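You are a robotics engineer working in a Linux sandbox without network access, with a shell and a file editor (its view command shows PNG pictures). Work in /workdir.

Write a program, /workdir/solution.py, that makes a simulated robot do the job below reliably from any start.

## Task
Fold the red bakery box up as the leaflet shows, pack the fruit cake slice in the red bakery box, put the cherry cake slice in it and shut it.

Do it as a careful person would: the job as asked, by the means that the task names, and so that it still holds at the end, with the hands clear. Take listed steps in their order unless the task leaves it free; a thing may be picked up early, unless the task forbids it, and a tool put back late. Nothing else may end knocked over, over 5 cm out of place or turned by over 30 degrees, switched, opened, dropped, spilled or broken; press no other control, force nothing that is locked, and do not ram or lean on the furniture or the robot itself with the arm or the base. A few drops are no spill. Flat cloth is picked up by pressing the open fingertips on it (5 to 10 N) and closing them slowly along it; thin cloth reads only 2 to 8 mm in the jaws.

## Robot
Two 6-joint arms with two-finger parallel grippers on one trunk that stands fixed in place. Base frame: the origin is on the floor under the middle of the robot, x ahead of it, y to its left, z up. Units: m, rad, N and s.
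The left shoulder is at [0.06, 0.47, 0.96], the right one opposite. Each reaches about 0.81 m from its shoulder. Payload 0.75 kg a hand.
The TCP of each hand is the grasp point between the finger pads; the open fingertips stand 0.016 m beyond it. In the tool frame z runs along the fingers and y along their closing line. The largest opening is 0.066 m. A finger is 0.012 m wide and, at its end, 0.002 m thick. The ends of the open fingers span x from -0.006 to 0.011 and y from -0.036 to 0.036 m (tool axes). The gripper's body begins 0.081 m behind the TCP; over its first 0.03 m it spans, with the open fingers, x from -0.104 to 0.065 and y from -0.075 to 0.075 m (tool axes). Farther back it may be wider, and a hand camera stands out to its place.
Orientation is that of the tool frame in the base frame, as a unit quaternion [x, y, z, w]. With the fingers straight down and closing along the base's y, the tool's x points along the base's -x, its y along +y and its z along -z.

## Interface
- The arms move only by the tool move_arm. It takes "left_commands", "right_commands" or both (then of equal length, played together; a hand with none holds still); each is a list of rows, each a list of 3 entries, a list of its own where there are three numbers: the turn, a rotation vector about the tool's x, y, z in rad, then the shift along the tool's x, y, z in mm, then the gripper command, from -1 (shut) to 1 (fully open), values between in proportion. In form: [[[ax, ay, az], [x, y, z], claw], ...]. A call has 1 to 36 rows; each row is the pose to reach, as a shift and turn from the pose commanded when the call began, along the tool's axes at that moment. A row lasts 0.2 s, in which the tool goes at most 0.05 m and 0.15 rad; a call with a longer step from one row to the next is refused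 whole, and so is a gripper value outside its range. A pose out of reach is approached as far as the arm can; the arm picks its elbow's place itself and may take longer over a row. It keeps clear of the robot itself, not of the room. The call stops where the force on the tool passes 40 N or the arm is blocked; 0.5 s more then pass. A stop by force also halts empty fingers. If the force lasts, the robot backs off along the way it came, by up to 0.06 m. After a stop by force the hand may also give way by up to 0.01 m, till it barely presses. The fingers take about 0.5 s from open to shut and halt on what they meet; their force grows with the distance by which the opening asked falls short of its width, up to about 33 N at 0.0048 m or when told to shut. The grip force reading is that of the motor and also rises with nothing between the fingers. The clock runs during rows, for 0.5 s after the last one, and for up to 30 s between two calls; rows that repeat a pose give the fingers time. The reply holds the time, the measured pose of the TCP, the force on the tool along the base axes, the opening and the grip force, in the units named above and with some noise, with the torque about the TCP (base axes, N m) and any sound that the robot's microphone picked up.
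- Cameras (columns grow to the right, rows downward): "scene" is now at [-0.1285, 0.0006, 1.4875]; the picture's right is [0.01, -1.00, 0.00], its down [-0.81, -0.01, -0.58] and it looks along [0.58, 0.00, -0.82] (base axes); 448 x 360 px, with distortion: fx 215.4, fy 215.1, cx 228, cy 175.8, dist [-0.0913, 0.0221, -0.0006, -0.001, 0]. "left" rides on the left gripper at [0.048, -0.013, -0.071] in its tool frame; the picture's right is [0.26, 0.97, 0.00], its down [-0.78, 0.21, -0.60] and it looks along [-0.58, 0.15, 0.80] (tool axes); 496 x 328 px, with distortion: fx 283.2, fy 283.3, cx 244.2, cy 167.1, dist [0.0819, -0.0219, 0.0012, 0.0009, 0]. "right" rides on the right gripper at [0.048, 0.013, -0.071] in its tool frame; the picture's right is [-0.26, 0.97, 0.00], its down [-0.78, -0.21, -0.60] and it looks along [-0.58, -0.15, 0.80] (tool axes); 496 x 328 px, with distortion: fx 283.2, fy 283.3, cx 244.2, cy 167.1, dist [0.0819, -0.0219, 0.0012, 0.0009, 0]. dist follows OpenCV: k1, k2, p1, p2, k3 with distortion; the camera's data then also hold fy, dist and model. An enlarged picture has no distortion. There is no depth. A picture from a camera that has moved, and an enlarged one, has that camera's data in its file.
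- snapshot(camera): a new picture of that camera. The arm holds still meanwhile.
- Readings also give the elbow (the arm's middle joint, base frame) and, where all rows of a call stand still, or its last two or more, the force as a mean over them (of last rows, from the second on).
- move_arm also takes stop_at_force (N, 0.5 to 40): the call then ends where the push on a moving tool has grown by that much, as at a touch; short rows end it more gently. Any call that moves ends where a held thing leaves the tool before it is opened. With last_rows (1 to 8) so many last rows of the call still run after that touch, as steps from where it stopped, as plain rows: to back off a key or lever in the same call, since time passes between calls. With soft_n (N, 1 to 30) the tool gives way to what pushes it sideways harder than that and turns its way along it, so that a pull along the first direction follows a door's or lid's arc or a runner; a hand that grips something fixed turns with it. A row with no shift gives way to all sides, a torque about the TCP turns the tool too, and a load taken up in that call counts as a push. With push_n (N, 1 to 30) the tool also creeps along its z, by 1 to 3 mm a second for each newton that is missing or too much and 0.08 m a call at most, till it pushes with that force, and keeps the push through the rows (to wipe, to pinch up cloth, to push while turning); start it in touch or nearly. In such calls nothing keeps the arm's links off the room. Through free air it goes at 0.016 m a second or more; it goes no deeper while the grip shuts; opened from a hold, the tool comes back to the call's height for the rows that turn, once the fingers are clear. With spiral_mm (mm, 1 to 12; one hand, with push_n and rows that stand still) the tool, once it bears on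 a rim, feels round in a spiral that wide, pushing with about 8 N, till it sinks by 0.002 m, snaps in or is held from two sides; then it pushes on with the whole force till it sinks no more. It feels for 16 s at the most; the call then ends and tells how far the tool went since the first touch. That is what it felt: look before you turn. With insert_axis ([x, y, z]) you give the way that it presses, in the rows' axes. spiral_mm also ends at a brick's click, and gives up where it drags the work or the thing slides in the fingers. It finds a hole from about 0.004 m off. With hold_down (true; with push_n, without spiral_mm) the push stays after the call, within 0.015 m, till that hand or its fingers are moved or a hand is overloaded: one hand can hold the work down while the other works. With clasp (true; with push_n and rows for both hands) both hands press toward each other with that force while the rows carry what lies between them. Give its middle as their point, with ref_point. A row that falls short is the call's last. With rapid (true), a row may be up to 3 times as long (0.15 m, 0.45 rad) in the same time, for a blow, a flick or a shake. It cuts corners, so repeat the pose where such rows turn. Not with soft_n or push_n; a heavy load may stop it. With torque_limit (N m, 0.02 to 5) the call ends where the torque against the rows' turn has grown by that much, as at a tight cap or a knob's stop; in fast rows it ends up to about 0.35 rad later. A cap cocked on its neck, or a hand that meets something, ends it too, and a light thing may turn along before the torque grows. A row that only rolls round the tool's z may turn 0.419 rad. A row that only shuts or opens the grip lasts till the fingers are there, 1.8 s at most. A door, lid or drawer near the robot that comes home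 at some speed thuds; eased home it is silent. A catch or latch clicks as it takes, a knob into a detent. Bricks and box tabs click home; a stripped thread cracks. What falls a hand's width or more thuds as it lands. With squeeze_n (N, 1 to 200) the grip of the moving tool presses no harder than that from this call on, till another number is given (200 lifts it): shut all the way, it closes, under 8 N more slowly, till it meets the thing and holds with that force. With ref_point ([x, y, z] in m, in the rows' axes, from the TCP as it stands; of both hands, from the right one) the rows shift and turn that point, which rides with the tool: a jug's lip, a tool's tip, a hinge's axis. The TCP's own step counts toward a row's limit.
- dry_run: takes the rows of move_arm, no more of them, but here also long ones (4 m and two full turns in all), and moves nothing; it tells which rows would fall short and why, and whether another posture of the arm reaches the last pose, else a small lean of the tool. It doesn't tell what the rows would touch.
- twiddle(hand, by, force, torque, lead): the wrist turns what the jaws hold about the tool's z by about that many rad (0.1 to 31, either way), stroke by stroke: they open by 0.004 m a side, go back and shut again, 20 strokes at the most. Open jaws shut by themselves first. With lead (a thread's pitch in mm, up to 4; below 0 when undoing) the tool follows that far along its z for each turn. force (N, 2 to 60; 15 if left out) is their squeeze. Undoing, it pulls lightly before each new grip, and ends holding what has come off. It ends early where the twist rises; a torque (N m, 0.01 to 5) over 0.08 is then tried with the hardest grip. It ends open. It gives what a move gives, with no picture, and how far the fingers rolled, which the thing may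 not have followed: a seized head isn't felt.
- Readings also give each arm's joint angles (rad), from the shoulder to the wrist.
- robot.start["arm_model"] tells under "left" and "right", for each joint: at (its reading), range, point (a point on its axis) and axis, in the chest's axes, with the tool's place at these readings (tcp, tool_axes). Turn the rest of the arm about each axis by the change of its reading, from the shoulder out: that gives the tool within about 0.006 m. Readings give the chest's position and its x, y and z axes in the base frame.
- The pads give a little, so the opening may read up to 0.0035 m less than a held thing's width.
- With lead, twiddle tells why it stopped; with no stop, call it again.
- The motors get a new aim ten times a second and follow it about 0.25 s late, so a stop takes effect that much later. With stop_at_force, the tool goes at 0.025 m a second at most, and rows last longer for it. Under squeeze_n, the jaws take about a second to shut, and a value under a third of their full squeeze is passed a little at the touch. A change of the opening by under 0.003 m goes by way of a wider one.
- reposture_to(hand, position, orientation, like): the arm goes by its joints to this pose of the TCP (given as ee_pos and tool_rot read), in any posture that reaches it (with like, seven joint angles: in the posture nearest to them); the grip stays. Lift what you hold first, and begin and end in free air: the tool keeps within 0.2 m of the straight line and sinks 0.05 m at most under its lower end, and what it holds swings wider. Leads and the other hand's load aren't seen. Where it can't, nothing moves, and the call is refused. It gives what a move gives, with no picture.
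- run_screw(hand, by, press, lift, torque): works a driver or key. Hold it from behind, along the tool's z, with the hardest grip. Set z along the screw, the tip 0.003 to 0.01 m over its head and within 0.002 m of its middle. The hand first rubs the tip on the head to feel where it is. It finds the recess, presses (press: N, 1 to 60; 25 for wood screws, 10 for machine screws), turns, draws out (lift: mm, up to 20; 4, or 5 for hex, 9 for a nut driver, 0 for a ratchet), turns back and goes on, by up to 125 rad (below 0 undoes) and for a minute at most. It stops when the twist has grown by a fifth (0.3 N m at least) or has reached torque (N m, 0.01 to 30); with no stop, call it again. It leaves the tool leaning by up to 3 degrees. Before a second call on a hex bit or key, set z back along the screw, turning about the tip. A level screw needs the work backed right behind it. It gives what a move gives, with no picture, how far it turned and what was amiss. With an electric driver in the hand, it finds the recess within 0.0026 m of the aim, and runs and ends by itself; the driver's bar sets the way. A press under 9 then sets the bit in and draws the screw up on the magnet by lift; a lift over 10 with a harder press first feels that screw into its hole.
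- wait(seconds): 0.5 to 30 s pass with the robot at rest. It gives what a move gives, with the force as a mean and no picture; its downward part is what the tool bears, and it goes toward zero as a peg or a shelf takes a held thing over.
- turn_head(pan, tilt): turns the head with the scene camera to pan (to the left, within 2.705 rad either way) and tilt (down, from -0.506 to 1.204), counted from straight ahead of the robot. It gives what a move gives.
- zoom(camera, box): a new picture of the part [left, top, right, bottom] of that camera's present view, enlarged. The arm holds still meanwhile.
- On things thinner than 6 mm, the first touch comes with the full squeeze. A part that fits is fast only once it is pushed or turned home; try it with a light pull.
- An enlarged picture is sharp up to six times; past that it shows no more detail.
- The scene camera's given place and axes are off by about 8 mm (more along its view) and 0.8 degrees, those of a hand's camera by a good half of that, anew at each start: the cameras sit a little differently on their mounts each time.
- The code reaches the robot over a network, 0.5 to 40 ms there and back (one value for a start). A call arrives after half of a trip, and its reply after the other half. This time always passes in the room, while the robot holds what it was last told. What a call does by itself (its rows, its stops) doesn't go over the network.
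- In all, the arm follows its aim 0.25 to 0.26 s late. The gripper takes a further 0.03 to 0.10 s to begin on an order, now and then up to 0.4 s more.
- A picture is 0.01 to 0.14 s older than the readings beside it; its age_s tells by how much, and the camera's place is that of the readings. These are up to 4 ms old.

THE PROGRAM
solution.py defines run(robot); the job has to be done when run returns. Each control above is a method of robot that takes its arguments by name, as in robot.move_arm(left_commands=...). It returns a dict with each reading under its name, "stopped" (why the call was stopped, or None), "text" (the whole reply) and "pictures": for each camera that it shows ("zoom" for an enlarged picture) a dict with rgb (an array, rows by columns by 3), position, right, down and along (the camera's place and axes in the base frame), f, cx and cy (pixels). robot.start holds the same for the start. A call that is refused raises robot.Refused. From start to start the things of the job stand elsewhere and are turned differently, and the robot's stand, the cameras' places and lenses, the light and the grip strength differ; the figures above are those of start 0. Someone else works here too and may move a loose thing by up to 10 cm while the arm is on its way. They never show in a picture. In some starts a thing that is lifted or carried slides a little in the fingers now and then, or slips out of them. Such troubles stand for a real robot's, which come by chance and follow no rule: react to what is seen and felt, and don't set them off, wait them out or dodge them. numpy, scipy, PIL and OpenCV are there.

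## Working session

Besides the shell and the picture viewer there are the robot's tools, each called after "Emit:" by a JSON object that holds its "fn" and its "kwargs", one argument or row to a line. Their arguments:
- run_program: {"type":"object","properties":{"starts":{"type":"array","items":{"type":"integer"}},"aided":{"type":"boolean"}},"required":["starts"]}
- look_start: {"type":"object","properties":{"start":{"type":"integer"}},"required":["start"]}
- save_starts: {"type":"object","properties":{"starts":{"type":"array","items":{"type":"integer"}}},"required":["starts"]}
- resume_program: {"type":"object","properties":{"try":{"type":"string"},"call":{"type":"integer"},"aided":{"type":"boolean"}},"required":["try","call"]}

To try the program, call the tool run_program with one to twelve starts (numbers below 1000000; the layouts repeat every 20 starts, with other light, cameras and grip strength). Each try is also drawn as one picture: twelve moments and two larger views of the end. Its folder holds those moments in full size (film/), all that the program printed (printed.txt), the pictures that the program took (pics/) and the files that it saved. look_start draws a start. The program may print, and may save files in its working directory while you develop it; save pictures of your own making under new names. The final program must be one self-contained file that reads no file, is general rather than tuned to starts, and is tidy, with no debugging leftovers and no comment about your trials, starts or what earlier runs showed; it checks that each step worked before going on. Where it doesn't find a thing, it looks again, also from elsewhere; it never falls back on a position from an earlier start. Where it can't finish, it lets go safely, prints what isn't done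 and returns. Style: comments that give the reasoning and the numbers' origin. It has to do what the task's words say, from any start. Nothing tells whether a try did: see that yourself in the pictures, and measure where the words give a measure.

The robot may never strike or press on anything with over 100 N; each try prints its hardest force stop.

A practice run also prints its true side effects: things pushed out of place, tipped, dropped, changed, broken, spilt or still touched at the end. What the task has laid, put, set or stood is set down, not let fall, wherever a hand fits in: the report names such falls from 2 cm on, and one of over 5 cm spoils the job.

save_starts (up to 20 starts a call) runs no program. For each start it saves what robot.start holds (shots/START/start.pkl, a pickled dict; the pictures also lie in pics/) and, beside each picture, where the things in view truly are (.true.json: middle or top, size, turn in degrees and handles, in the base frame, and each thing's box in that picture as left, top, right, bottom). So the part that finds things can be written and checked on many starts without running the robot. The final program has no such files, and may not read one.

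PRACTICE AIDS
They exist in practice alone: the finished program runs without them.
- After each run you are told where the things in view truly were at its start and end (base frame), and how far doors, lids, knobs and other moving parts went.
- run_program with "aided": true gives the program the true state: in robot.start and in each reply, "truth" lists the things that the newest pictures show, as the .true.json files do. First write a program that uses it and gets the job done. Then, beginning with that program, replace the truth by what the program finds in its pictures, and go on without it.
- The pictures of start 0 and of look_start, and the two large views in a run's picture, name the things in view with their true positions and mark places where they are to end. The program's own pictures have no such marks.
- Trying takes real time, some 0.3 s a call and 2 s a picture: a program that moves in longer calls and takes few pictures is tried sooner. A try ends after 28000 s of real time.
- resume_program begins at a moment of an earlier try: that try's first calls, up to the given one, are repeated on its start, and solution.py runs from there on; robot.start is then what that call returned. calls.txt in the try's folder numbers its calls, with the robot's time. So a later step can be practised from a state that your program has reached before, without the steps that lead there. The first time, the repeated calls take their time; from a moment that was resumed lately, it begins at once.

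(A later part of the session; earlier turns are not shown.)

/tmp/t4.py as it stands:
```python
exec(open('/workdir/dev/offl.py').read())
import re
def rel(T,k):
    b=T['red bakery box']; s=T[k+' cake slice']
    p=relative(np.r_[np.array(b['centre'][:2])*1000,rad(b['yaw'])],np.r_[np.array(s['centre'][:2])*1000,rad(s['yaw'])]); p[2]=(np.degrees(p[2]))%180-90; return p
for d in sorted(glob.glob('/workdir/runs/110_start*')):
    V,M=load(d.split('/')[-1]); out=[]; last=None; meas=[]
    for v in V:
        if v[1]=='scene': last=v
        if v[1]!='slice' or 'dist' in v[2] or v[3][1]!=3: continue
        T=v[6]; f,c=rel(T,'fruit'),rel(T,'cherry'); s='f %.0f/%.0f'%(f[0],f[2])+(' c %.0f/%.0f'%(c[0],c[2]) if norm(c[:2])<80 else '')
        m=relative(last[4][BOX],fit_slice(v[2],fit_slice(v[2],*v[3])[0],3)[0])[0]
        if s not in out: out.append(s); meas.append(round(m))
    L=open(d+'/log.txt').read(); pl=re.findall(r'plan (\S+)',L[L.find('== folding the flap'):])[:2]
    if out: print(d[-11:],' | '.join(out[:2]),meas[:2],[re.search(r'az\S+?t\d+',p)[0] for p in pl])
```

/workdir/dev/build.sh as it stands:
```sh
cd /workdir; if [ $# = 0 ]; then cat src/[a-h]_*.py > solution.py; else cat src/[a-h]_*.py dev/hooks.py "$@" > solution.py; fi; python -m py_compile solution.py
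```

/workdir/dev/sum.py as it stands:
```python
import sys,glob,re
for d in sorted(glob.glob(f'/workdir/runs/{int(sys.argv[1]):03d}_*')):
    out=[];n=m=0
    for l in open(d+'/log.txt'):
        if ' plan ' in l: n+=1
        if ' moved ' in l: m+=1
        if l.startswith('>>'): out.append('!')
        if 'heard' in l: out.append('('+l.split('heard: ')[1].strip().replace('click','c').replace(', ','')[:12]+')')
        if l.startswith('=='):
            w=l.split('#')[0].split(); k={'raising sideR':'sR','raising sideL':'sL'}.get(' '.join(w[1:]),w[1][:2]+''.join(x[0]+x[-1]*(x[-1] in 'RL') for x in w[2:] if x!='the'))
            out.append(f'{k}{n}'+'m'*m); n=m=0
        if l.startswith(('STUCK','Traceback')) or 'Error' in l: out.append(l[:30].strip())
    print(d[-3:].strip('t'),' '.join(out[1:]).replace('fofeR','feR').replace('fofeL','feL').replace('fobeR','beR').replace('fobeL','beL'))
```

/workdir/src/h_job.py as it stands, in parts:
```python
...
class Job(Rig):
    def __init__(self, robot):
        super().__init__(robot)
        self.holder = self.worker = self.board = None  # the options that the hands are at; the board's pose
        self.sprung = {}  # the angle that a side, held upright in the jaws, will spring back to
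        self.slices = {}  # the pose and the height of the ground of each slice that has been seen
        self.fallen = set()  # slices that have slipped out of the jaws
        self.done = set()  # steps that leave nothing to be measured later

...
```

Emit:
{"fn": "run_program", "kwargs": {
  "starts": [74,69,104,82,106,107,109,110,112,113,116,118],
  "aided": true
}}

```text
start 74: the program ran to its end; ended at 639 s after 473 calls; force stops 0; side effects: none; picture: runs/111_start74/film.png
truly, at the start (base frame, m): red bakery box middle [0.427, 0.15, 0.741], turned 67.0 degrees; fruit cake slice middle [0.538, -0.122, 0.76], turned -38.0 degrees; red bakery box inside top [0.425, 0.15, 0.743], turned 67.0 degrees; cherry cake slice middle [0.597, -0.054, 0.76], turned -45.0 degrees; red bakery box right side middle [0.467, 0.244, 0.741], turned to -0.0 degrees (shut 90.0, open 0.0); red bakery box right back ear middle [0.376, 0.283, 0.741], turned to 0.0 degrees (shut 90.0, open 0.0); red bakery box back wall middle [0.335, 0.189, 0.741], turned to -0.0 degrees (shut 90.0, open 0.0); red bakery box right front ear middle [0.559, 0.204, 0.741], turned to -0.0 degrees (shut 90.0, open 0.0); red bakery box right lid wing middle [0.281, 0.312, 0.741], turned to 0.0 degrees (shut 90.0, open 0.0); red bakery box front wall middle [0.518, 0.11, 0.741], turned to -0.0 degrees (shut 90.0, open 0.0); red bakery box lid middle [0.248, 0.226, 0.741], turned to 0.0 degrees (shut 90.0, open 0.0); red bakery box wall top middle [0.545, 0.099, 0.741], turned to -0.0 degrees (shut 90.0, open 0.0); red bakery box leaflet middle [0.687, 0.325, 0.873], turned -42.0 degrees; red bakery box left side middle [0.386, 0.056, 0.741], turned to -0.0 degrees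 (shut 90.0, open 0.0); red bakery box left back ear middle [0.295, 0.095, 0.741], turned to 0.0 degrees (shut 90.0, open 0.0); red bakery box inner wall middle [0.571, 0.088, 0.741], turned to 0.0 degrees (shut 90.0, open 0.0)
truly, at the end (base frame, m): red bakery box middle [0.356, 0.024, 0.741], turned -2.0 degrees; red bakery box leaflet middle [0.687, 0.325, 0.873], turned -42.0 degrees; red bakery box back wall middle [0.359, 0.099, 0.767], turned to 87.9 degrees (shut 90.0, open 0.0)
truly, parts that move: red bakery box right side turns from 90 (shut) to 0 (open) degrees: -0 at the start, -0 to 140.9 on the way, 91 at the end; red bakery box right back ear turns from 90 (shut) to 0 (open) degrees: 0 at the start, -12.9 to 160.1 on the way, 89.5 at the end; red bakery box back wall turns from 90 (shut) to 0 (open) degrees: -0 at the start, -0.7 to 91.2 on the way, 87.9 at the end; red bakery box right front ear turns from 90 (shut) to 0 (open) degrees: -0 at the start, -13 to 135.8 on the way, 89.6 at the end; red bakery box right lid wing turns from 90 (shut) to 0 (open) degrees: 0 at the start, -0.6 to 172 on the way, 99.5 at the end; red bakery box front wall turns from 90 (shut) to 0 (open) degrees: -0 at the start, -0.1 to 90.5 on the way, 89.4 at the end; red bakery box lid turns from 90 (shut) to 0 (open) degrees: 0 at the start, -0.7 to 93 on the way, 93 at the end; red bakery box wall top turns from 90 (shut) to 0 (open) degrees: -0 at the start, -0 to 98 on the way, 87.6 at the end

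start 69: the program ran to its end; ended at 672 s after 489 calls; force stops 0; side effects: none; picture: runs/111_start69/film.png
truly, at the start (base frame, m): red bakery box middle [0.418, 0.147, 0.741], turned 13.0 degrees; fruit cake slice middle [0.531, -0.103, 0.76], turned -60.0 degrees; red bakery box inside top [0.417, 0.149, 0.743], turned 13.0 degrees; cherry cake slice middle [0.611, -0.062, 0.76], turned -67.0 degrees; red bakery box left side middle [0.318, 0.124, 0.741], turned to -0.0 degrees (shut 90.0, open 0.0); red bakery box left back ear middle [0.296, 0.221, 0.741], turned to 0.0 degrees (shut 90.0, open 0.0); red bakery box back wall middle [0.395, 0.244, 0.741], turned to -0.0 degrees (shut 90.0, open 0.0); red bakery box left front ear middle [0.341, 0.027, 0.741], turned to -0.0 degrees (shut 90.0, open 0.0); red bakery box inner wall middle [0.453, -0.006, 0.741], turned to 0.0 degrees (shut 90.0, open 0.0); red bakery box left lid wing middle [0.285, 0.319, 0.741], turned to 0.0 degrees (shut 90.0, open 0.0); red bakery box front wall middle [0.44, 0.05, 0.741], turned to -0.0 degrees (shut 90.0, open 0.0); red bakery box wall top middle [0.446, 0.022, 0.741], turned to -0.0 degrees (shut 90.0, open 0.0); red bakery box lid middle [0.374, 0.336, 0.741], turned to 0.0 degrees (shut 90.0, open 0.0); red bakery box right side middle [0.517, 0.17, 0.741], turned to -0.0 degrees (shut 90.0, open 0.0); red bakery box right back ear middle [0.495, 0.267, 0.741], turned to 0.0 degrees (shut 90.0, open 0.0); serving board middle [0.571, -0.083, 0.745], turned -63.0 degrees
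truly, at the end (base frame, m): red bakery box leaflet middle [0.661, 0.391, 0.873], turned -39.0 degrees; red bakery box back wall middle [0.353, 0.103, 0.767], turned to 87.7 degrees (shut 90.0, open 0.0)
truly, parts that move: red bakery box left side turns from 90 (shut) to 0 (open) degrees: -0 at the start, -0 to 138.2 on the way, 89.7 at the end; red bakery box left back ear turns from 90 (shut) to 0 (open) degrees: 0 at the start, -7.3 to 161.7 on the way, 90.3 at the end; red bakery box back wall turns from 90 (shut) to 0 (open) degrees: -0 at the start, -1.2 to 90.6 on the way, 87.7 at the end; red bakery box left front ear turns from 90 (shut) to 0 (open) degrees: -0 at the start, -7.4 to 137.3 on the way, 89.6 at the end; red bakery box inner wall turns from 90 (shut) to 0 (open) degrees: 0 at the start, 0 to 111 on the way, 94.1 at the end; red bakery box left lid wing turns from 90 (shut) to 0 (open) degrees: 0 at the start, 0 to 172 on the way, 99.5 at the end; red bakery box front wall turns from 90 (shut) to 0 (open) degrees: -0 at the start, -0.1 to 91.2 on the way, 89.5 at the end; red bakery box wall top turns from 90 (shut) to 0 (open) degrees: -0 at the start, -0.1 to 98.3 on the way, 85 at the end

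start 104: the program ran to its end; ended at 639 s after 444 calls; force stops 1, the hardest at 40 N; side effects: none; picture: runs/111_start104/film.png
truly, at the start (base frame, m): red bakery box middle [0.422, -0.005, 0.741], turned -5.0 degrees; fruit cake slice middle [0.386, -0.314, 0.76], turned -114.0 degrees; red bakery box inside top [0.422, -0.003, 0.743], turned -5.0 degrees; cherry cake slice middle [0.466, -0.356, 0.76], turned -121.0 degrees; red bakery box left back ear middle [0.329, 0.103, 0.741], turned to 0.0 degrees (shut 90.0, open 0.0); serving board middle [0.426, -0.335, 0.745], turned -117.0 degrees; red bakery box back wall middle [0.431, 0.094, 0.741], turned to -0.0 degrees (shut 90.0, open 0.0); red bakery box left side middle [0.32, 0.004, 0.741], turned to -0.0 degrees (shut 90.0, open 0.0); red bakery box left lid wing middle [0.349, 0.2, 0.741], turned to 0.0 degrees (shut 90.0, open 0.0); red bakery box lid middle [0.439, 0.189, 0.741], turned to 0.0 degrees (shut 90.0, open 0.0); red bakery box inner wall middle [0.408, -0.161, 0.741], turned to 0.0 degrees (shut 90.0, open 0.0); red bakery box left front ear middle [0.312, -0.096, 0.741], turned to -0.0 degrees (shut 90.0, open 0.0); red bakery box right back ear middle [0.533, 0.085, 0.741], turned to 0.0 degrees (shut 90.0, open 0.0); red bakery box wall top middle [0.411, -0.133, 0.741], turned to -0.0 degrees (shut 90.0, open 0.0); red bakery box front wall middle [0.413, -0.104, 0.741], turned to -0.0 degrees (shut 90.0, open 0.0); red bakery box right side middle [0.524, -0.014, 0.741], turned to -0.0 degrees (shut 90.0, open 0.0)
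truly, at the end (base frame, m): red bakery box middle [0.363, 0.026, 0.741], turned -2.0 degrees; serving board middle [0.426, -0.335, 0.745], turned -117.0 degrees; red bakery box back wall middle [0.365, 0.1, 0.767], turned to 89.6 degrees (shut 90.0, open 0.0)
truly, parts that move: red bakery box left back ear turns from 90 (shut) to 0 (open) degrees: 0 at the start, 0 to 154.8 on the way, 89.6 at the end; red bakery box back wall turns from 90 (shut) to 0 (open) degrees: -0 at the start, -0.5 to 91.2 on the way, 89.6 at the end; red bakery box left side turns from 90 (shut) to 0 (open) degrees: -0 at the start, -0 to 132.4 on the way, 89.3 at the end; red bakery box left lid wing turns from 90 (shut) to 0 (open) degrees: 0 at the start, 0 to 172 on the way, 99.6 at the end; red bakery box lid turns from 90 (shut) to 0 (open) degrees: 0 at the start, -0.7 to 91.6 on the way, 91.6 at the end; red bakery box inner wall turns from 90 (shut) to 0 (open) degrees: 0 at the start, 0 to 108.1 on the way, 96.4 at the end; red bakery box left front ear turns from 90 (shut) to 0 (open) degrees: -0 at the start, -0 to 137.7 on the way, 89.6 at the end; red bakery box right back ear turns from 90 (shut) to 0 (open) degrees: 0 at the start, -4.2 to 159.1 on the way, 89.6 at the end
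raising the front wall: stopped in row 5 (right hand): the force on the tool passed its li

start 82: the program ran to its end; ended at 889 s after 641 calls; force stops 2, the hardest at 40 N; side effects: none; picture: runs/111_start82/film.png
truly, at the start (base frame, m): red bakery box middle [0.352, 0.206, 0.741], turned 58.0 degrees; fruit cake slice middle [0.472, -0.037, 0.76], turned -44.0 degrees; red bakery box inside top [0.351, 0.207, 0.743], turned 58.0 degrees; cherry cake slice middle [0.538, 0.025, 0.76], turned -51.0 degrees; red bakery box right side middle [0.407, 0.292, 0.741], turned to -0.0 degrees (shut 90.0, open 0.0); red bakery box right back ear middle [0.323, 0.345, 0.741], turned to 0.0 degrees (shut 90.0, open 0.0); red bakery box leaflet middle [0.59, 0.429, 0.873], turned -39.0 degrees; red bakery box right front ear middle [0.491, 0.238, 0.741], turned to -0.0 degrees (shut 90.0, open 0.0); red bakery box back wall middle [0.268, 0.259, 0.741], turned to -0.0 degrees (shut 90.0, open 0.0); red bakery box front wall middle [0.437, 0.152, 0.741], turned to -0.0 degrees (shut 90.0, open 0.0); red bakery box wall top middle [0.461, 0.137, 0.741], turned to -0.0 degrees (shut 90.0, open 0.0); red bakery box right lid wing middle [0.234, 0.388, 0.741], turned to 0.0 degrees (shut 90.0, open 0.0); red bakery box inner wall middle [0.485, 0.122, 0.741], turned to 0.0 degrees (shut 90.0, open 0.0); red bakery box left front ear middle [0.382, 0.066, 0.741], turned to -0.0 degrees (shut 90.0, open 0.0); red bakery box left side middle [0.298, 0.119, 0.741], turned to -0.0 degrees (shut 90.0, open 0.0); red bakery box lid middle [0.188, 0.309, 0.741], turned to 0.0 degrees (shut 90.0, open 0.0)
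truly, at the end (base frame, m): red bakery box middle [0.35, 0.095, 0.741], turned -4.0 degrees; red bakery box leaflet middle [0.59, 0.429, 0.873], turned -39.0 degrees; red bakery box back wall middle [0.355, 0.17, 0.767], turned to 87.5 degrees (shut 90.0, open 0.0); red bakery box lid middle [0.35, 0.102, 0.793], turned to 91.9 degrees (shut 90.0, open 0.0)
truly, parts that move: red bakery box right side turns from 90 (shut) to 0 (open) degrees: -0 at the start, -0 to 139.3 on the way, 90 at the end; red bakery box right back ear turns from 90 (shut) to 0 (open) degrees: 0 at the start, -9.6 to 158.9 on the way, 89.5 at the end; red bakery box right front ear turns from 90 (shut) to 0 (open) degrees: -0 at the start, -9.7 to 137.8 on the way, 89.6 at the end; red bakery box back wall turns from 90 (shut) to 0 (open) degrees: -0 at the start, -0.9 to 91.3 on the way, 87.5 at the end; red bakery box front wall turns from 90 (shut) to 0 (open) degrees: -0 at the start, -0.1 to 90.5 on the way, 89.5 at the end; red bakery box wall top turns from 90 (shut) to 0 (open) degrees: -0 at the start, -0.1 to 97.6 on the way, 82.9 at the end; red bakery box right lid wing turns from 90 (shut) to 0 (open) degrees: 0 at the start, 0 to 172 on the way, 99.8 at the end; red bakery box inner wall turns from 90 (shut) to 0 (open) degrees: 0 at the start, 0 to 105.9 on the way, 96.2 at the end
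raising sideL: stopped in row 5 (right hand): the force on the tool passed its limit at 40
raising the front wall: stopped in row 6 (right hand): the force on the tool passed its li

start 106: the program ran to its end; ended at 722 s after 565 calls; force stops 1, the hardest at 40 N; side effects: none; picture: runs/111_start106/film.png
truly, at the start (base frame, m): red bakery box middle [0.375, 0.222, 0.741], turned 29.0 degrees; fruit cake slice middle [0.521, -0.076, 0.76], turned -72.0 degrees; red bakery box inside top [0.374, 0.224, 0.743], turned 29.0 degrees; cherry cake slice middle [0.608, -0.053, 0.76], turned -79.0 degrees; red bakery box left side middle [0.286, 0.172, 0.741], turned to -0.0 degrees (shut 90.0, open 0.0); red bakery box front wall middle [0.424, 0.135, 0.741], turned to -0.0 degrees (shut 90.0, open 0.0); red bakery box back wall middle [0.326, 0.309, 0.741], turned to -0.0 degrees (shut 90.0, open 0.0); red bakery box right side middle [0.464, 0.272, 0.741], turned to -0.0 degrees (shut 90.0, open 0.0); red bakery box wall top middle [0.439, 0.11, 0.741], turned to -0.0 degrees (shut 90.0, open 0.0); red bakery box left front ear middle [0.336, 0.085, 0.741], turned to -0.0 degrees (shut 90.0, open 0.0); red bakery box left back ear middle [0.238, 0.258, 0.741], turned to 0.0 degrees (shut 90.0, open 0.0); red bakery box right front ear middle [0.513, 0.185, 0.741], turned to -0.0 degrees (shut 90.0, open 0.0); red bakery box inner wall middle [0.453, 0.085, 0.741], turned to 0.0 degrees (shut 90.0, open 0.0); red bakery box right back ear middle [0.415, 0.359, 0.741], turned to 0.0 degrees (shut 90.0, open 0.0); red bakery box lid middle [0.28, 0.391, 0.741], turned to 0.0 degrees (shut 90.0, open 0.0); red bakery box left lid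 wing middle [0.199, 0.349, 0.741], turned to 0.0 degrees (shut 90.0, open 0.0)
truly, at the end (base frame, m): red bakery box middle [0.356, 0.03, 0.741], turned -2.0 degrees; red bakery box leaflet middle [0.673, 0.347, 0.873], turned -39.0 degrees; red bakery box back wall middle [0.359, 0.106, 0.767], turned to 87.5 degrees (shut 90.0, open 0.0)
truly, parts that move: red bakery box left side turns from 90 (shut) to 0 (open) degrees: -0 at the start, -0 to 138.5 on the way, 89.2 at the end; red bakery box front wall turns from 90 (shut) to 0 (open) degrees: -0 at the start, -0.1 to 92.5 on the way, 89.6 at the end; red bakery box back wall turns from 90 (shut) to 0 (open) degrees: -0 at the start, -0.4 to 90.5 on the way, 87.5 at the end; red bakery box right side turns from 90 (shut) to 0 (open) degrees: -0 at the start, -0 to 135 on the way, 89.2 at the end; red bakery box wall top turns from 90 (shut) to 0 (open) degrees: -0 at the start, -0.1 to 92.5 on the way, 78.1 at the end; red bakery box left front ear turns from 90 (shut) to 0 (open) degrees: -0 at the start, -8 to 136.5 on the way, 89.6 at the end; red bakery box left back ear turns from 90 (shut) to 0 (open) degrees: 0 at the start, -8 to 138.1 on the way, 89.4 at the end; red bakery box right front ear turns from 90 (shut) to 0 (open) degrees: -0 at the start, -1.5 to 135.8 on the way, 89.6 at the end
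raising the front wall: stopped in row 5 (right hand): the force on the tool passed its li

start 107: the program ran to its end; ended at 679 s after 479 calls; force stops 1, the hardest at 40 N; side effects: none; picture: runs/111_start107/film.png
truly, at the start (base frame, m): red bakery box middle [0.406, 0.188, 0.741], turned 68.0 degrees; fruit cake slice middle [0.507, -0.116, 0.76], turned -47.0 degrees; red bakery box inside top [0.404, 0.189, 0.743], turned 68.0 degrees; cherry cake slice middle [0.576, -0.059, 0.76], turned -54.0 degrees; red bakery box back wall middle [0.313, 0.226, 0.741], turned to -0.0 degrees (shut 90.0, open 0.0); red bakery box right back ear middle [0.353, 0.32, 0.741], turned to 0.0 degrees (shut 90.0, open 0.0); red bakery box right side middle [0.445, 0.283, 0.741], turned to -0.0 degrees (shut 90.0, open 0.0); red bakery box left back ear middle [0.275, 0.132, 0.741], turned to 0.0 degrees (shut 90.0, open 0.0); red bakery box left side middle [0.367, 0.094, 0.741], turned to -0.0 degrees (shut 90.0, open 0.0); red bakery box lid middle [0.226, 0.262, 0.741], turned to 0.0 degrees (shut 90.0, open 0.0); red bakery box right lid wing middle [0.258, 0.348, 0.741], turned to 0.0 degrees (shut 90.0, open 0.0); red bakery box front wall middle [0.498, 0.15, 0.741], turned to -0.0 degrees (shut 90.0, open 0.0); red bakery box left lid wing middle [0.188, 0.179, 0.741], turned to 0.0 degrees (shut 90.0, open 0.0); red bakery box right front ear middle [0.537, 0.245, 0.741], turned to -0.0 degrees (shut 90.0, open 0.0); red bakery box wall top middle [0.525, 0.139, 0.741], turned to -0.0 degrees (shut 90.0, open 0.0); red bakery box left front ear middle [0.459, 0.056, 0.741], turned to -0.0 degrees (shut 90.0, open 0.0)
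truly, at the end (base frame, m): red bakery box middle [0.358, 0.029, 0.741], turned -2.0 degrees; red bakery box leaflet middle [0.673, 0.345, 0.873], turned -50.0 degrees; red bakery box back wall middle [0.361, 0.105, 0.767], turned to 87.5 degrees (shut 90.0, open 0.0)
truly, parts that move: red bakery box back wall turns from 90 (shut) to 0 (open) degrees: -0 at the start, -1 to 91.2 on the way, 87.5 at the end; red bakery box right back ear turns from 90 (shut) to 0 (open) degrees: 0 at the start, -14.2 to 160.6 on the way, 89.6 at the end; red bakery box right side turns from 90 (shut) to 0 (open) degrees: -0 at the start, -0 to 141.5 on the way, 91 at the end; red bakery box left back ear turns from 90 (shut) to 0 (open) degrees: 0 at the start, -12.8 to 155.4 on the way, 89.4 at the end; red bakery box left side turns from 90 (shut) to 0 (open) degrees: -0 at the start, -0 to 140.8 on the way, 89.4 at the end; red bakery box lid turns from 90 (shut) to 0 (open) degrees: 0 at the start, -0.6 to 92.3 on the way, 92.3 at the end; red bakery box right lid wing turns from 90 (shut) to 0 (open) degrees: 0 at the start, 0 to 171.1 on the way, 99 at the end; red bakery box front wall turns from 90 (shut) to 0 (open) degrees: -0 at the start, -0.1 to 90.5 on the way, 89.4 at the end
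raising the front wall: stopped in row 5 (right hand): the force on the tool passed its li

start 109: the program ran to its end; ended at 629 s after 444 calls; force stops 0; side effects: none; picture: runs/111_start109/film.png
truly, at the start (base frame, m): red bakery box middle [0.418, 0.147, 0.741], turned 13.0 degrees; fruit cake slice middle [0.531, -0.103, 0.76], turned -60.0 degrees; red bakery box inside top [0.417, 0.149, 0.743], turned 13.0 degrees; cherry cake slice middle [0.611, -0.062, 0.76], turned -67.0 degrees; red bakery box left side middle [0.318, 0.124, 0.741], turned to -0.0 degrees (shut 90.0, open 0.0); red bakery box left back ear middle [0.296, 0.221, 0.741], turned to 0.0 degrees (shut 90.0, open 0.0); red bakery box left front ear middle [0.341, 0.027, 0.741], turned to -0.0 degrees (shut 90.0, open 0.0); red bakery box back wall middle [0.395, 0.244, 0.741], turned to -0.0 degrees (shut 90.0, open 0.0); red bakery box front wall middle [0.44, 0.05, 0.741], turned to -0.0 degrees (shut 90.0, open 0.0); red bakery box wall top middle [0.446, 0.022, 0.741], turned to -0.0 degrees (shut 90.0, open 0.0); red bakery box left lid wing middle [0.285, 0.319, 0.741], turned to 0.0 degrees (shut 90.0, open 0.0); red bakery box right side middle [0.517, 0.17, 0.741], turned to -0.0 degrees (shut 90.0, open 0.0); red bakery box inner wall middle [0.453, -0.006, 0.741], turned to 0.0 degrees (shut 90.0, open 0.0); red bakery box lid middle [0.374, 0.336, 0.741], turned to 0.0 degrees (shut 90.0, open 0.0); red bakery box right back ear middle [0.495, 0.267, 0.741], turned to 0.0 degrees (shut 90.0, open 0.0); red bakery box right front ear middle [0.54, 0.072, 0.741], turned to -0.0 degrees (shut 90.0, open 0.0)
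truly, at the end (base frame, m): red bakery box leaflet middle [0.659, 0.389, 0.873], turned -38.0 degrees; red bakery box back wall middle [0.355, 0.109, 0.767], turned to 87.6 degrees (shut 90.0, open 0.0)
truly, parts that move: red bakery box left side turns from 90 (shut) to 0 (open) degrees: -0 at the start, -0 to 136.8 on the way, 89.5 at the end; red bakery box left back ear turns from 90 (shut) to 0 (open) degrees: 0 at the start, -4.4 to 157.9 on the way, 89.4 at the end; red bakery box left front ear turns from 90 (shut) to 0 (open) degrees: -0 at the start, -4.4 to 138.1 on the way, 89.6 at the end; red bakery box back wall turns from 90 (shut) to 0 (open) degrees: -0 at the start, -1.2 to 91.5 on the way, 87.6 at the end; red bakery box front wall turns from 90 (shut) to 0 (open) degrees: -0 at the start, -0.1 to 90.5 on the way, 89.5 at the end; red bakery box wall top turns from 90 (shut) to 0 (open) degrees: -0 at the start, -0.1 to 98.2 on the way, 85 at the end; red bakery box left lid wing turns from 90 (shut) to 0 (open) degrees: 0 at the start, 0 to 172 on the way, 99.9 at the end; red bakery box right side turns from 90 (shut) to 0 (open) degrees: -0 at the start, -0 to 135.1 on the way, 91.1 at the end

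start 110: the program ran to its end; ended at 697 s after 496 calls; force stops 0; side effects: none; picture: runs/111_start110/film.png
truly, at the start (base frame, m): red bakery box middle [0.508, -0.03, 0.741], turned 3.0 degrees; fruit cake slice middle [0.354, -0.32, 0.76], turned -90.0 degrees; red bakery box inside top [0.508, -0.028, 0.743], turned 3.0 degrees; cherry cake slice middle [0.444, -0.325, 0.76], turned -97.0 degrees; red bakery box left back ear middle [0.401, 0.065, 0.741], turned to 0.0 degrees (shut 90.0, open 0.0); red bakery box left side middle [0.406, -0.034, 0.741], turned to -0.0 degrees (shut 90.0, open 0.0); red bakery box left lid wing middle [0.408, 0.164, 0.741], turned to 0.0 degrees (shut 90.0, open 0.0); red bakery box back wall middle [0.503, 0.07, 0.741], turned to -0.0 degrees (shut 90.0, open 0.0); serving board middle [0.399, -0.323, 0.745], turned -93.0 degrees; red bakery box lid middle [0.499, 0.165, 0.741], turned to 0.0 degrees (shut 90.0, open 0.0); red bakery box left front ear middle [0.41, -0.134, 0.741], turned to -0.0 degrees (shut 90.0, open 0.0); red bakery box front wall middle [0.512, -0.129, 0.741], turned to -0.0 degrees (shut 90.0, open 0.0); red bakery box lid flap middle [0.495, 0.254, 0.741], turned to 0.0 degrees (shut 90.0, open 0.0); red bakery box right back ear middle [0.605, 0.074, 0.741], turned to 0.0 degrees (shut 90.0, open 0.0); red bakery box wall top middle [0.513, -0.158, 0.741], turned to -0.0 degrees (shut 90.0, open 0.0); red bakery box right lid wing middle [0.59, 0.172, 0.741], turned to 0.0 degrees (shut 90.0, open 0.0)
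truly, at the end (base frame, m): serving board middle [0.399, -0.323, 0.745], turned -93.0 degrees; red bakery box back wall middle [0.381, 0.156, 0.767], turned to 87.7 degrees (shut 90.0, open 0.0); red bakery box lid middle [0.381, 0.088, 0.791], turned to 93.3 degrees (shut 90.0, open 0.0)
truly, parts that move: red bakery box left back ear turns from 90 (shut) to 0 (open) degrees: 0 at the start, -8.6 to 156.8 on the way, 89.7 at the end; red bakery box left side turns from 90 (shut) to 0 (open) degrees: -0 at the start, -0 to 138.8 on the way, 89.6 at the end; red bakery box left lid wing turns from 90 (shut) to 0 (open) degrees: 0 at the start, 0 to 172 on the way, 100.1 at the end; red bakery box back wall turns from 90 (shut) to 0 (open) degrees: -0 at the start, -1.4 to 90.5 on the way, 87.7 at the end; red bakery box lid turns from 90 (shut) to 0 (open) degrees: 0 at the start, -0.6 to 93.3 on the way, 93.3 at the end; red bakery box left front ear turns from 90 (shut) to 0 (open) degrees: -0 at the start, -8.6 to 134.6 on the way, 89.6 at the end; red bakery box front wall turns from 90 (shut) to 0 (open) degrees: -0 at the start, -0.1 to 90.5 on the way, 89.5 at the end; red bakery box lid flap turns from 90 (shut) to 0 (open) degrees: 0 at the start, -13.9 to 123.2 on the way, 86.5 at the end

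start 112: the program ran to its end; ended at 644 s after 467 calls; force stops 0; side effects: none; picture: runs/111_start112/film.png
truly, at the start (base frame, m): red bakery box middle [0.441, 0.203, 0.741], turned 39.0 degrees; fruit cake slice middle [0.522, -0.102, 0.76], turned -60.0 degrees; red bakery box inside top [0.44, 0.204, 0.743], turned 39.0 degrees; cherry cake slice middle [0.602, -0.061, 0.76], turned -67.0 degrees; red bakery box back wall middle [0.378, 0.28, 0.741], turned to -0.0 degrees (shut 90.0, open 0.0); red bakery box right side middle [0.52, 0.267, 0.741], turned to -0.0 degrees (shut 90.0, open 0.0); red bakery box right back ear middle [0.457, 0.344, 0.741], turned to 0.0 degrees (shut 90.0, open 0.0); red bakery box left side middle [0.362, 0.138, 0.741], turned to -0.0 degrees (shut 90.0, open 0.0); red bakery box left back ear middle [0.299, 0.215, 0.741], turned to 0.0 degrees (shut 90.0, open 0.0); red bakery box leaflet middle [0.629, 0.394, 0.873], turned -58.0 degrees; red bakery box front wall middle [0.504, 0.126, 0.741], turned to -0.0 degrees (shut 90.0, open 0.0); red bakery box lid middle [0.318, 0.354, 0.741], turned to 0.0 degrees (shut 90.0, open 0.0); red bakery box right front ear middle [0.583, 0.19, 0.741], turned to -0.0 degrees (shut 90.0, open 0.0); red bakery box right lid wing middle [0.387, 0.414, 0.741], turned to 0.0 degrees (shut 90.0, open 0.0); red bakery box wall top middle [0.522, 0.103, 0.741], turned to -0.0 degrees (shut 90.0, open 0.0); red bakery box left front ear middle [0.425, 0.061, 0.741], turned to -0.0 degrees (shut 90.0, open 0.0)
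truly, at the end (base frame, m): red bakery box leaflet middle [0.629, 0.394, 0.873], turned -58.0 degrees; red bakery box back wall middle [0.365, 0.103, 0.767], turned to 89.9 degrees (shut 90.0, open 0.0)
truly, parts that move: red bakery box back wall turns from 90 (shut) to 0 (open) degrees: -0 at the start, -0.3 to 90.7 on the way, 89.9 at the end; red bakery box right side turns from 90 (shut) to 0 (open) degrees: -0 at the start, -0 to 137.4 on the way, 91 at the end; red bakery box right back ear turns from 90 (shut) to 0 (open) degrees: 0 at the start, -6 to 161.7 on the way, 90 at the end; red bakery box left side turns from 90 (shut) to 0 (open) degrees: -0 at the start, -0 to 131.8 on the way, 89.4 at the end; red bakery box left back ear turns from 90 (shut) to 0 (open) degrees: 0 at the start, 0 to 158.7 on the way, 89.6 at the end; red bakery box front wall turns from 90 (shut) to 0 (open) degrees: -0 at the start, -0 to 90.6 on the way, 89.4 at the end; red bakery box lid turns from 90 (shut) to 0 (open) degrees: 0 at the start, -0.7 to 91.8 on the way, 91.8 at the end; red bakery box right front ear turns from 90 (shut) to 0 (open) degrees: -0 at the start, -6 to 134.4 on the way, 89.6 at the end

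start 113: the program ran to its end; ended at 635 s after 444 calls; force stops 0; side effects: none; picture: runs/111_start113/film.png
truly, at the start (base frame, m): red bakery box middle [0.422, 0.218, 0.741], turned 63.0 degrees; fruit cake slice middle [0.517, -0.119, 0.76], turned -27.0 degrees; red bakery box inside top [0.421, 0.219, 0.743], turned 63.0 degrees; cherry cake slice middle [0.562, -0.042, 0.76], turned -34.0 degrees; red bakery box back wall middle [0.334, 0.264, 0.741], turned to -0.0 degrees (shut 90.0, open 0.0); red bakery box right back ear middle [0.381, 0.355, 0.741], turned to 0.0 degrees (shut 90.0, open 0.0); red bakery box right side middle [0.469, 0.309, 0.741], turned to -0.0 degrees (shut 90.0, open 0.0); red bakery box lid middle [0.25, 0.308, 0.741], turned to 0.0 degrees (shut 90.0, open 0.0); red bakery box right lid wing middle [0.289, 0.39, 0.741], turned to 0.0 degrees (shut 90.0, open 0.0); red bakery box left back ear middle [0.287, 0.173, 0.741], turned to 0.0 degrees (shut 90.0, open 0.0); red bakery box left side middle [0.375, 0.128, 0.741], turned to -0.0 degrees (shut 90.0, open 0.0); red bakery box front wall middle [0.511, 0.173, 0.741], turned to -0.0 degrees (shut 90.0, open 0.0); red bakery box right front ear middle [0.558, 0.263, 0.741], turned to -0.0 degrees (shut 90.0, open 0.0); red bakery box left lid wing middle [0.205, 0.228, 0.741], turned to 0.0 degrees (shut 90.0, open 0.0); red bakery box wall top middle [0.537, 0.159, 0.741], turned to -0.0 degrees (shut 90.0, open 0.0); red bakery box leaflet middle [0.669, 0.343, 0.873], turned -46.0 degrees
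truly, at the end (base frame, m): red bakery box middle [0.361, 0.029, 0.741], turned -2.0 degrees; red bakery box leaflet middle [0.669, 0.343, 0.873], turned -46.0 degrees; red bakery box back wall middle [0.363, 0.104, 0.767], turned to 87.6 degrees (shut 90.0, open 0.0)
truly, parts that move: red bakery box back wall turns from 90 (shut) to 0 (open) degrees: -0 at the start, -1.2 to 91.4 on the way, 87.6 at the end; red bakery box right back ear turns from 90 (shut) to 0 (open) degrees: 0 at the start, -11.8 to 160.4 on the way, 89.7 at the end; red bakery box right side turns from 90 (shut) to 0 (open) degrees: -0 at the start, -0 to 140.3 on the way, 91 at the end; red bakery box lid turns from 90 (shut) to 0 (open) degrees: 0 at the start, -0.6 to 92.9 on the way, 92.9 at the end; red bakery box right lid wing turns from 90 (shut) to 0 (open) degrees: 0 at the start, -0.3 to 172 on the way, 100 at the end; red bakery box left back ear turns from 90 (shut) to 0 (open) degrees: 0 at the start, -1.3 to 155.6 on the way, 89.5 at the end; red bakery box left side turns from 90 (shut) to 0 (open) degrees: -0 at the start, -0 to 134.8 on the way, 89.4 at the end; red bakery box front wall turns from 90 (shut) to 0 (open) degrees: -0 at the start, -0.1 to 90.6 on the way, 89.5 at the end

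start 116: the program ran to its end; ended at 647 s after 461 calls; force stops 0; side effects: none; picture: runs/111_start116/film.png
truly, at the start (base frame, m): red bakery box middle [0.475, 0.191, 0.741], turned 64.0 degrees; fruit cake slice middle [0.572, -0.128, 0.76], turned -53.0 degrees; red bakery box inside top [0.473, 0.192, 0.743], turned 64.0 degrees; cherry cake slice middle [0.647, -0.078, 0.76], turned -60.0 degrees; red bakery box back wall middle [0.385, 0.235, 0.741], turned to -0.0 degrees (shut 90.0, open 0.0); red bakery box left back ear middle [0.341, 0.143, 0.741], turned to 0.0 degrees (shut 90.0, open 0.0); red bakery box lid middle [0.3, 0.276, 0.741], turned to 0.0 degrees (shut 90.0, open 0.0); red bakery box left lid wing middle [0.257, 0.195, 0.741], turned to 0.0 degrees (shut 90.0, open 0.0); red bakery box left side middle [0.43, 0.099, 0.741], turned to -0.0 degrees (shut 90.0, open 0.0); red bakery box right back ear middle [0.43, 0.326, 0.741], turned to 0.0 degrees (shut 90.0, open 0.0); red bakery box right lid wing middle [0.337, 0.36, 0.741], turned to 0.0 degrees (shut 90.0, open 0.0); red bakery box right side middle [0.52, 0.283, 0.741], turned to -0.0 degrees (shut 90.0, open 0.0); red bakery box lid flap middle [0.219, 0.315, 0.741], turned to 0.0 degrees (shut 90.0, open 0.0); red bakery box front wall middle [0.564, 0.147, 0.741], turned to -0.0 degrees (shut 90.0, open 0.0); red bakery box left front ear middle [0.52, 0.055, 0.741], turned to -0.0 degrees (shut 90.0, open 0.0); red bakery box wall top middle [0.59, 0.135, 0.741], turned to -0.0 degrees (shut 90.0, open 0.0)
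truly, at the end (base frame, m): red bakery box back wall middle [0.36, 0.111, 0.767], turned to 87.5 degrees (shut 90.0, open 0.0); red bakery box leaflet middle [0.711, 0.312, 0.873], turned -40.0 degrees
truly, parts that move: red bakery box back wall turns from 90 (shut) to 0 (open) degrees: -0 at the start, -1.2 to 90.9 on the way, 87.5 at the end; red bakery box left back ear turns from 90 (shut) to 0 (open) degrees: 0 at the start, -1.2 to 155.1 on the way, 89.4 at the end; red bakery box lid turns from 90 (shut) to 0 (open) degrees: 0 at the start, -0.8 to 91.8 on the way, 91.8 at the end; red bakery box left lid wing turns from 90 (shut) to 0 (open) degrees: 0 at the start, 0 to 172 on the way, 99.6 at the end; red bakery box left side turns from 90 (shut) to 0 (open) degrees: -0 at the start, -0 to 134.6 on the way, 89.3 at the end; red bakery box right back ear turns from 90 (shut) to 0 (open) degrees: 0 at the start, -10.4 to 157.9 on the way, 89.6 at the end; red bakery box right lid wing turns from 90 (shut) to 0 (open) degrees: 0 at the start, 0 to 169.8 on the way, 98.5 at the end; red bakery box right side turns from 90 (shut) to 0 (open) degrees: -0 at the start, -0 to 139.7 on the way, 90.7 at the end

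start 118: the program ran to its end; ended at 672 s after 496 calls; force stops 1, the hardest at 40 N; side effects: none; picture: runs/111_start118/film.png
truly, at the start (base frame, m): red bakery box middle [0.366, 0.154, 0.741], turned 19.0 degrees; fruit cake slice middle [0.493, -0.087, 0.76], turned -44.0 degrees; red bakery box inside top [0.366, 0.156, 0.743], turned 19.0 degrees; cherry cake slice middle [0.559, -0.026, 0.76], turned -51.0 degrees; red bakery box back wall middle [0.334, 0.248, 0.741], turned to -0.0 degrees (shut 90.0, open 0.0); red bakery box right back ear middle [0.43, 0.281, 0.741], turned to 0.0 degrees (shut 90.0, open 0.0); red bakery box right side middle [0.463, 0.187, 0.741], turned to -0.0 degrees (shut 90.0, open 0.0); red bakery box left back ear middle [0.237, 0.215, 0.741], turned to 0.0 degrees (shut 90.0, open 0.0); red bakery box left side middle [0.269, 0.121, 0.741], turned to -0.0 degrees (shut 90.0, open 0.0); red bakery box lid middle [0.303, 0.338, 0.741], turned to 0.0 degrees (shut 90.0, open 0.0); red bakery box front wall middle [0.398, 0.06, 0.741], turned to -0.0 degrees (shut 90.0, open 0.0); red bakery box inner wall middle [0.417, 0.005, 0.741], turned to 0.0 degrees (shut 90.0, open 0.0); red bakery box left front ear middle [0.302, 0.026, 0.741], turned to -0.0 degrees (shut 90.0, open 0.0); red bakery box right lid wing middle [0.389, 0.37, 0.741], turned to 0.0 degrees (shut 90.0, open 0.0); red bakery box wall top middle [0.408, 0.032, 0.741], turned to -0.0 degrees (shut 90.0, open 0.0); red bakery box right front ear middle [0.495, 0.092, 0.741], turned to -0.0 degrees (shut 90.0, open 0.0)
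truly, at the end (base frame, m): red bakery box leaflet middle [0.662, 0.428, 0.873], turned -36.0 degrees; red bakery box back wall middle [0.358, 0.108, 0.767], turned to 89.0 degrees (shut 90.0, open 0.0)
truly, parts that move: red bakery box back wall turns from 90 (shut) to 0 (open) degrees: -0 at the start, -1 to 91 on the way, 89 at the end; red bakery box right back ear turns from 90 (shut) to 0 (open) degrees: 0 at the start, -0.9 to 162.4 on the way, 89.6 at the end; red bakery box right side turns from 90 (shut) to 0 (open) degrees: -0 at the start, -0 to 134.7 on the way, 90.9 at the end; red bakery box left back ear turns from 90 (shut) to 0 (open) degrees: 0 at the start, -5.4 to 156.2 on the way, 89.5 at the end; red bakery box left side turns from 90 (shut) to 0 (open) degrees: -0 at the start, -0 to 137.2 on the way, 89.3 at the end; red bakery box lid turns from 90 (shut) to 0 (open) degrees: 0 at the start, -0.5 to 91.8 on the way, 91.8 at the end; red bakery box front wall turns from 90 (shut) to 0 (open) degrees: -0 at the start, -0.1 to 90.6 on the way, 89.5 at the end; red bakery box inner wall turns from 90 (shut) to 0 (open) degrees: 0 at the start, -0.1 to 110.4 on the way, 98.8 at the end
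raising the front wall: stopped in row 5 (right hand): the force on the tool passed its li
```

```bash
cd /workdir; rm -rf /tmp/src_111; cp -r src /tmp/src_111; python dev/sum.py 111; sed -i "s/110_start/111_start/" /tmp/t4.py; python /tmp/t4.py; for d in runs/111_start*; do echo -n "${d##*start}: "; sed -n '/== folding front earL/,/== raising the front/p' $d/log.txt | grep -o "measured front.*\] \|!!.\{24\}\|plan [^ ]*" | sed 's/measured //; s/^\(front.*\)\[ *[0-9-]*\. .*/\1/; s/plan r[^a]*//; s/\[.*//' | head -n -2 | tr '\n' '|' | cut -c1-400; echo; done; grep -h "^!!" runs/111_start*/log.txt | grep -v click | cut -c1-90; for d in runs/111_start*; do tail -3 $d/log.txt | head -1 | cut -c1-90; done
```

```text
104 sL2 sR2m feR1m feL1 ! rafw3 (cc) lofw2 beR1 beL1 rabw1 crl1 fowR2 fowL2 fof1 pafcs1m paccs1 shb1
106 sR3m sL3 feR1m feL1 ! rafw4m (cc) lofw2 beR1 beL1 rabw1 crl1 fowR2 fowL3 fof1 pafcs1m paccs1 shb1
107 sR2 sL2 feR1m feL1 ! rafw3 (cc) lofw2m beR1 beL1 rabw1 crl1 fowR4 fowL2 fof1 pafcs1m paccs1 shb1
109 sL2 sR2m feR1m feL1 rafw3 (cc) lofw2 beR1 beL1 rabw1 crl1 fowR2 fowL2 fof1 pafcs1m paccs1 shb1
110 sL3mm sR2m feR1m feL1 rafw2 (cc) lofw2 beR1 beL1 rabw1 crl1 fowR3 fowL4 fof1 pafcs1 paccs1 shb1
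112 sR2m sL2 feR1m feL1 rafw2 (cc) lofw2m beR1 beL1 rabw1 crl1 fowR2 fowL3 fof1 pafcs1m paccs1 shb1
113 sR2m sL2 feR1m feL1m rafw2 (cc) lofw2 beR1 beL1 rabw1 crl1 fowR2 fowL2 fof1 pafcs1m paccs1 shb1
116 sR2m sL3 feR1m feL1 rafw2 (cc) lofw2 beR1 beL1 rabw1 crl1 fowR2 fowL2 fof1 pafcs1m paccs1 shb1
118 sR2 sL2mm feR1m feL1 ! rafw3 (cc) lofw2m beR1 beL1 rabw1 crl1 fowR2 fowL2 fof1 pafcs1m paccs1 shb1
69 sL3m sR2m feR1m feL1 rafw3 (cc) lofw2 beR1 beL1 rabw1 crl1 fowR2 fowL3 fof1 pafcs1m paccs1 shb1
74 sR2m sL2 feR1m feL1 rafw3 (cc) lofw2 beR1 beL1 rabw1 crl1 fowR2m fowL2 fof1 pafcs1m paccs1 shb1
82 sR3mm ! sL5 feR1m feL1m ! rafw3mm (cc) lofw2m beR1 beL1m rabw1 crl1 fowR2 fowL2 fof1 pafcs1 paccs1 shb1
11_start104 f 29/1 | f 30/2 c -33/0 [27, -35] ['az-112t12', 'az61t12']
11_start106 f 29/1 | f 33/2 c -32/0 [28, -32] ['az83t13', 'az103t12']
11_start107 f 27/0 | f 36/4 c -31/0 [25, -31] ['az-46t12', 'az128t12']
11_start109 f 28/1 | f 32/3 c -31/0 [28, -29] ['az96t13', 'az115t12']
11_start110 f 29/1 | f 33/1 c -32/-1 [28, -33] ['az-91t22', 'az82t22']
11_start112 f 29/1 | f 31/2 c -32/0 [28, -33] ['az96t13', 'az115t12']
11_start113 f 26/0 | f 31/1 c -33/0 [25, -30] ['az-27t12', 'az-32t12']
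11_start116 f 29/0 | f 29/0 c -33/-1 [28, -37] ['az-6t17', 'az96t13']
11_start118 f 30/1 | f 31/1 c -31/0 [30, -30] ['az112t13', 'az131t12']
111_start69 f 28/1 | f 31/2 c -31/-1 [27, -30] ['az95t13', 'az114t12']
111_start74 f 28/0 | f 31/1 c -33/-1 [27, -29] ['az-9t13', 'az-43t12']
111_start82 f 30/-1 | f 37/-4 c -29/1 [29, -29] ['az-40t22', 'az-47t22']
104: az90t50|front -0(-0) top 5(8) inner 4(1) |az90t40|!! 179 stopped in row 5 (r|front 0(0) top 5(9) inner 5(2) |

106: az90t50|!! 216 stopped in row 5 (r|front -1(0) top -1(-0) inner 2(-0) |az90t50|front -0(0) top 3(4) inner 3(1) |az90t42|front 9(9) top 4(6) inner 4(3) |

107: az90t50|front -0(-0) top 4(6) inner 4(1) |az90t40|!! 172 stopped in row 5 (r|front -0(0) top 5(8) inner 5(3) |

109: az90t50|front -0(-0) top 4(6) inner 4(1) |az90t42|front 9(9) top 5(8) inner 5(3) |

110: az90t50|front 1(0) top 7(11) inner 7(5) |

112: az90t50|front -0(0) top 7(9) inner 7(5) |

113: az90t50|front 0(0) top 6(10) inner 6(1) |

116: az90t50|front -1(0) top 8(10) inner 8(4) |

118: az90t42|!! 175 stopped in row 5 (r|front -0(0) top 0(-0) inner 0(-0) |az90t50|front 0(0) top 4(7) inner 4(0) |

69: az90t50|front -1(-0) top 4(6) inner 4(-0) |az90t42|front 8(8) top 5(8) inner 5(2) |

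74: az90t42|front -1(0) top 2(1) inner 2(1) |az90t50|front 10(11) top 1(0) inner 2(1) |

82: az90t50|!! 309 stopped in row 6 (r|front -0(0) top -1(-0) inner 1(-0) |az90t50|front 0(0) top 8(11) inner 7(5) |

!! 179 stopped in row 5 (right hand): the force on the tool passed its limit at 40 N (the 
!! 216 stopped in row 5 (right hand): the force on the tool passed its limit at 40 N (the 
!! 172 stopped in row 5 (right hand): the force on the tool passed its limit at 40 N (the 
!! 223 stopped in row 1 (right hand): the held thing left the tool; the commanded pose is 
!! 232 stopped in row 1 (right hand): the held thing left the tool; the commanded pose is 
!! 175 stopped in row 5 (right hand): the force on the tool passed its limit at 40 N (the 
!! 236 stopped in row 1 (right hand): the held thing left the tool; the commanded pose is 
!! 169 stopped in row 5 (right hand): the force on the tool passed its limit at 40 N (the 
!! 309 stopped in row 6 (right hand): the force on the tool passed its limit at 40 N (the 
!! 412 stopped in row 1 (right hand): the held thing left the tool; the commanded pose is 
#444 t639 measured beL 83(90) back 90(90) lid 90(92) flap 88(88) [361.  28.  -1.] 
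#565 t722 measured top 86(78) inner 95(101) back 89(88) lid 92(92) flap 68(88) [362.  31. 
#479 t679 measured back 92(88) lid 89(92) flap 88(87) [362.  30.  -2.] 
#444 t628 measured back 89(88) lid 91(93) flap 69(86) [359.  35.  -2.] 
#496 t697 measured back 90(88) lid 90(93) flap 88(86) [374.  86.   1.] 
#467 t644 measured back 92(90) lid 90(92) flap 88(88) [361.  38.  -2.] 
#444 t635 measured back 92(88) lid 88(93) flap 73(87) [362.  34.  -2.] 
#461 t647 measured back 90(88) lid 90(92) flap 88(88) [360.  36.  -2.] 
#496 t672 measured back 92(89) lid 90(92) flap 88(88) [362.  41.  -2.] 
#489 t672 measured back 88(88) lid 92(94) flap 70(86) [359.  30.  -2.] 
#473 t639 measured back 90(88) lid 91(93) flap 88(87) [360.  31.  -2.] 
#641 t889 measured back 89(88) lid 91(92) flap 90(88) [356.  97.  -4.] 
```

```bash
cd /workdir; sh dev/build.sh; wc -l solution.py; grep -n "log(\|DBG\|truth\|open(" solution.py | head; awk 'length>120' solution.py | wc -l; python -m pyflakes solution.py 2>/dev/null | head
```

```text
2552 solution.py
526:    light = np.log(smooth(camera['rgb'].max(2), .7) + 15)
744:    colour, robot, half = np.log(smooth(camera['rgb'], .8) + 25), robot_mask(camera['rgb']), np.array(SLICE) / 2
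0
```

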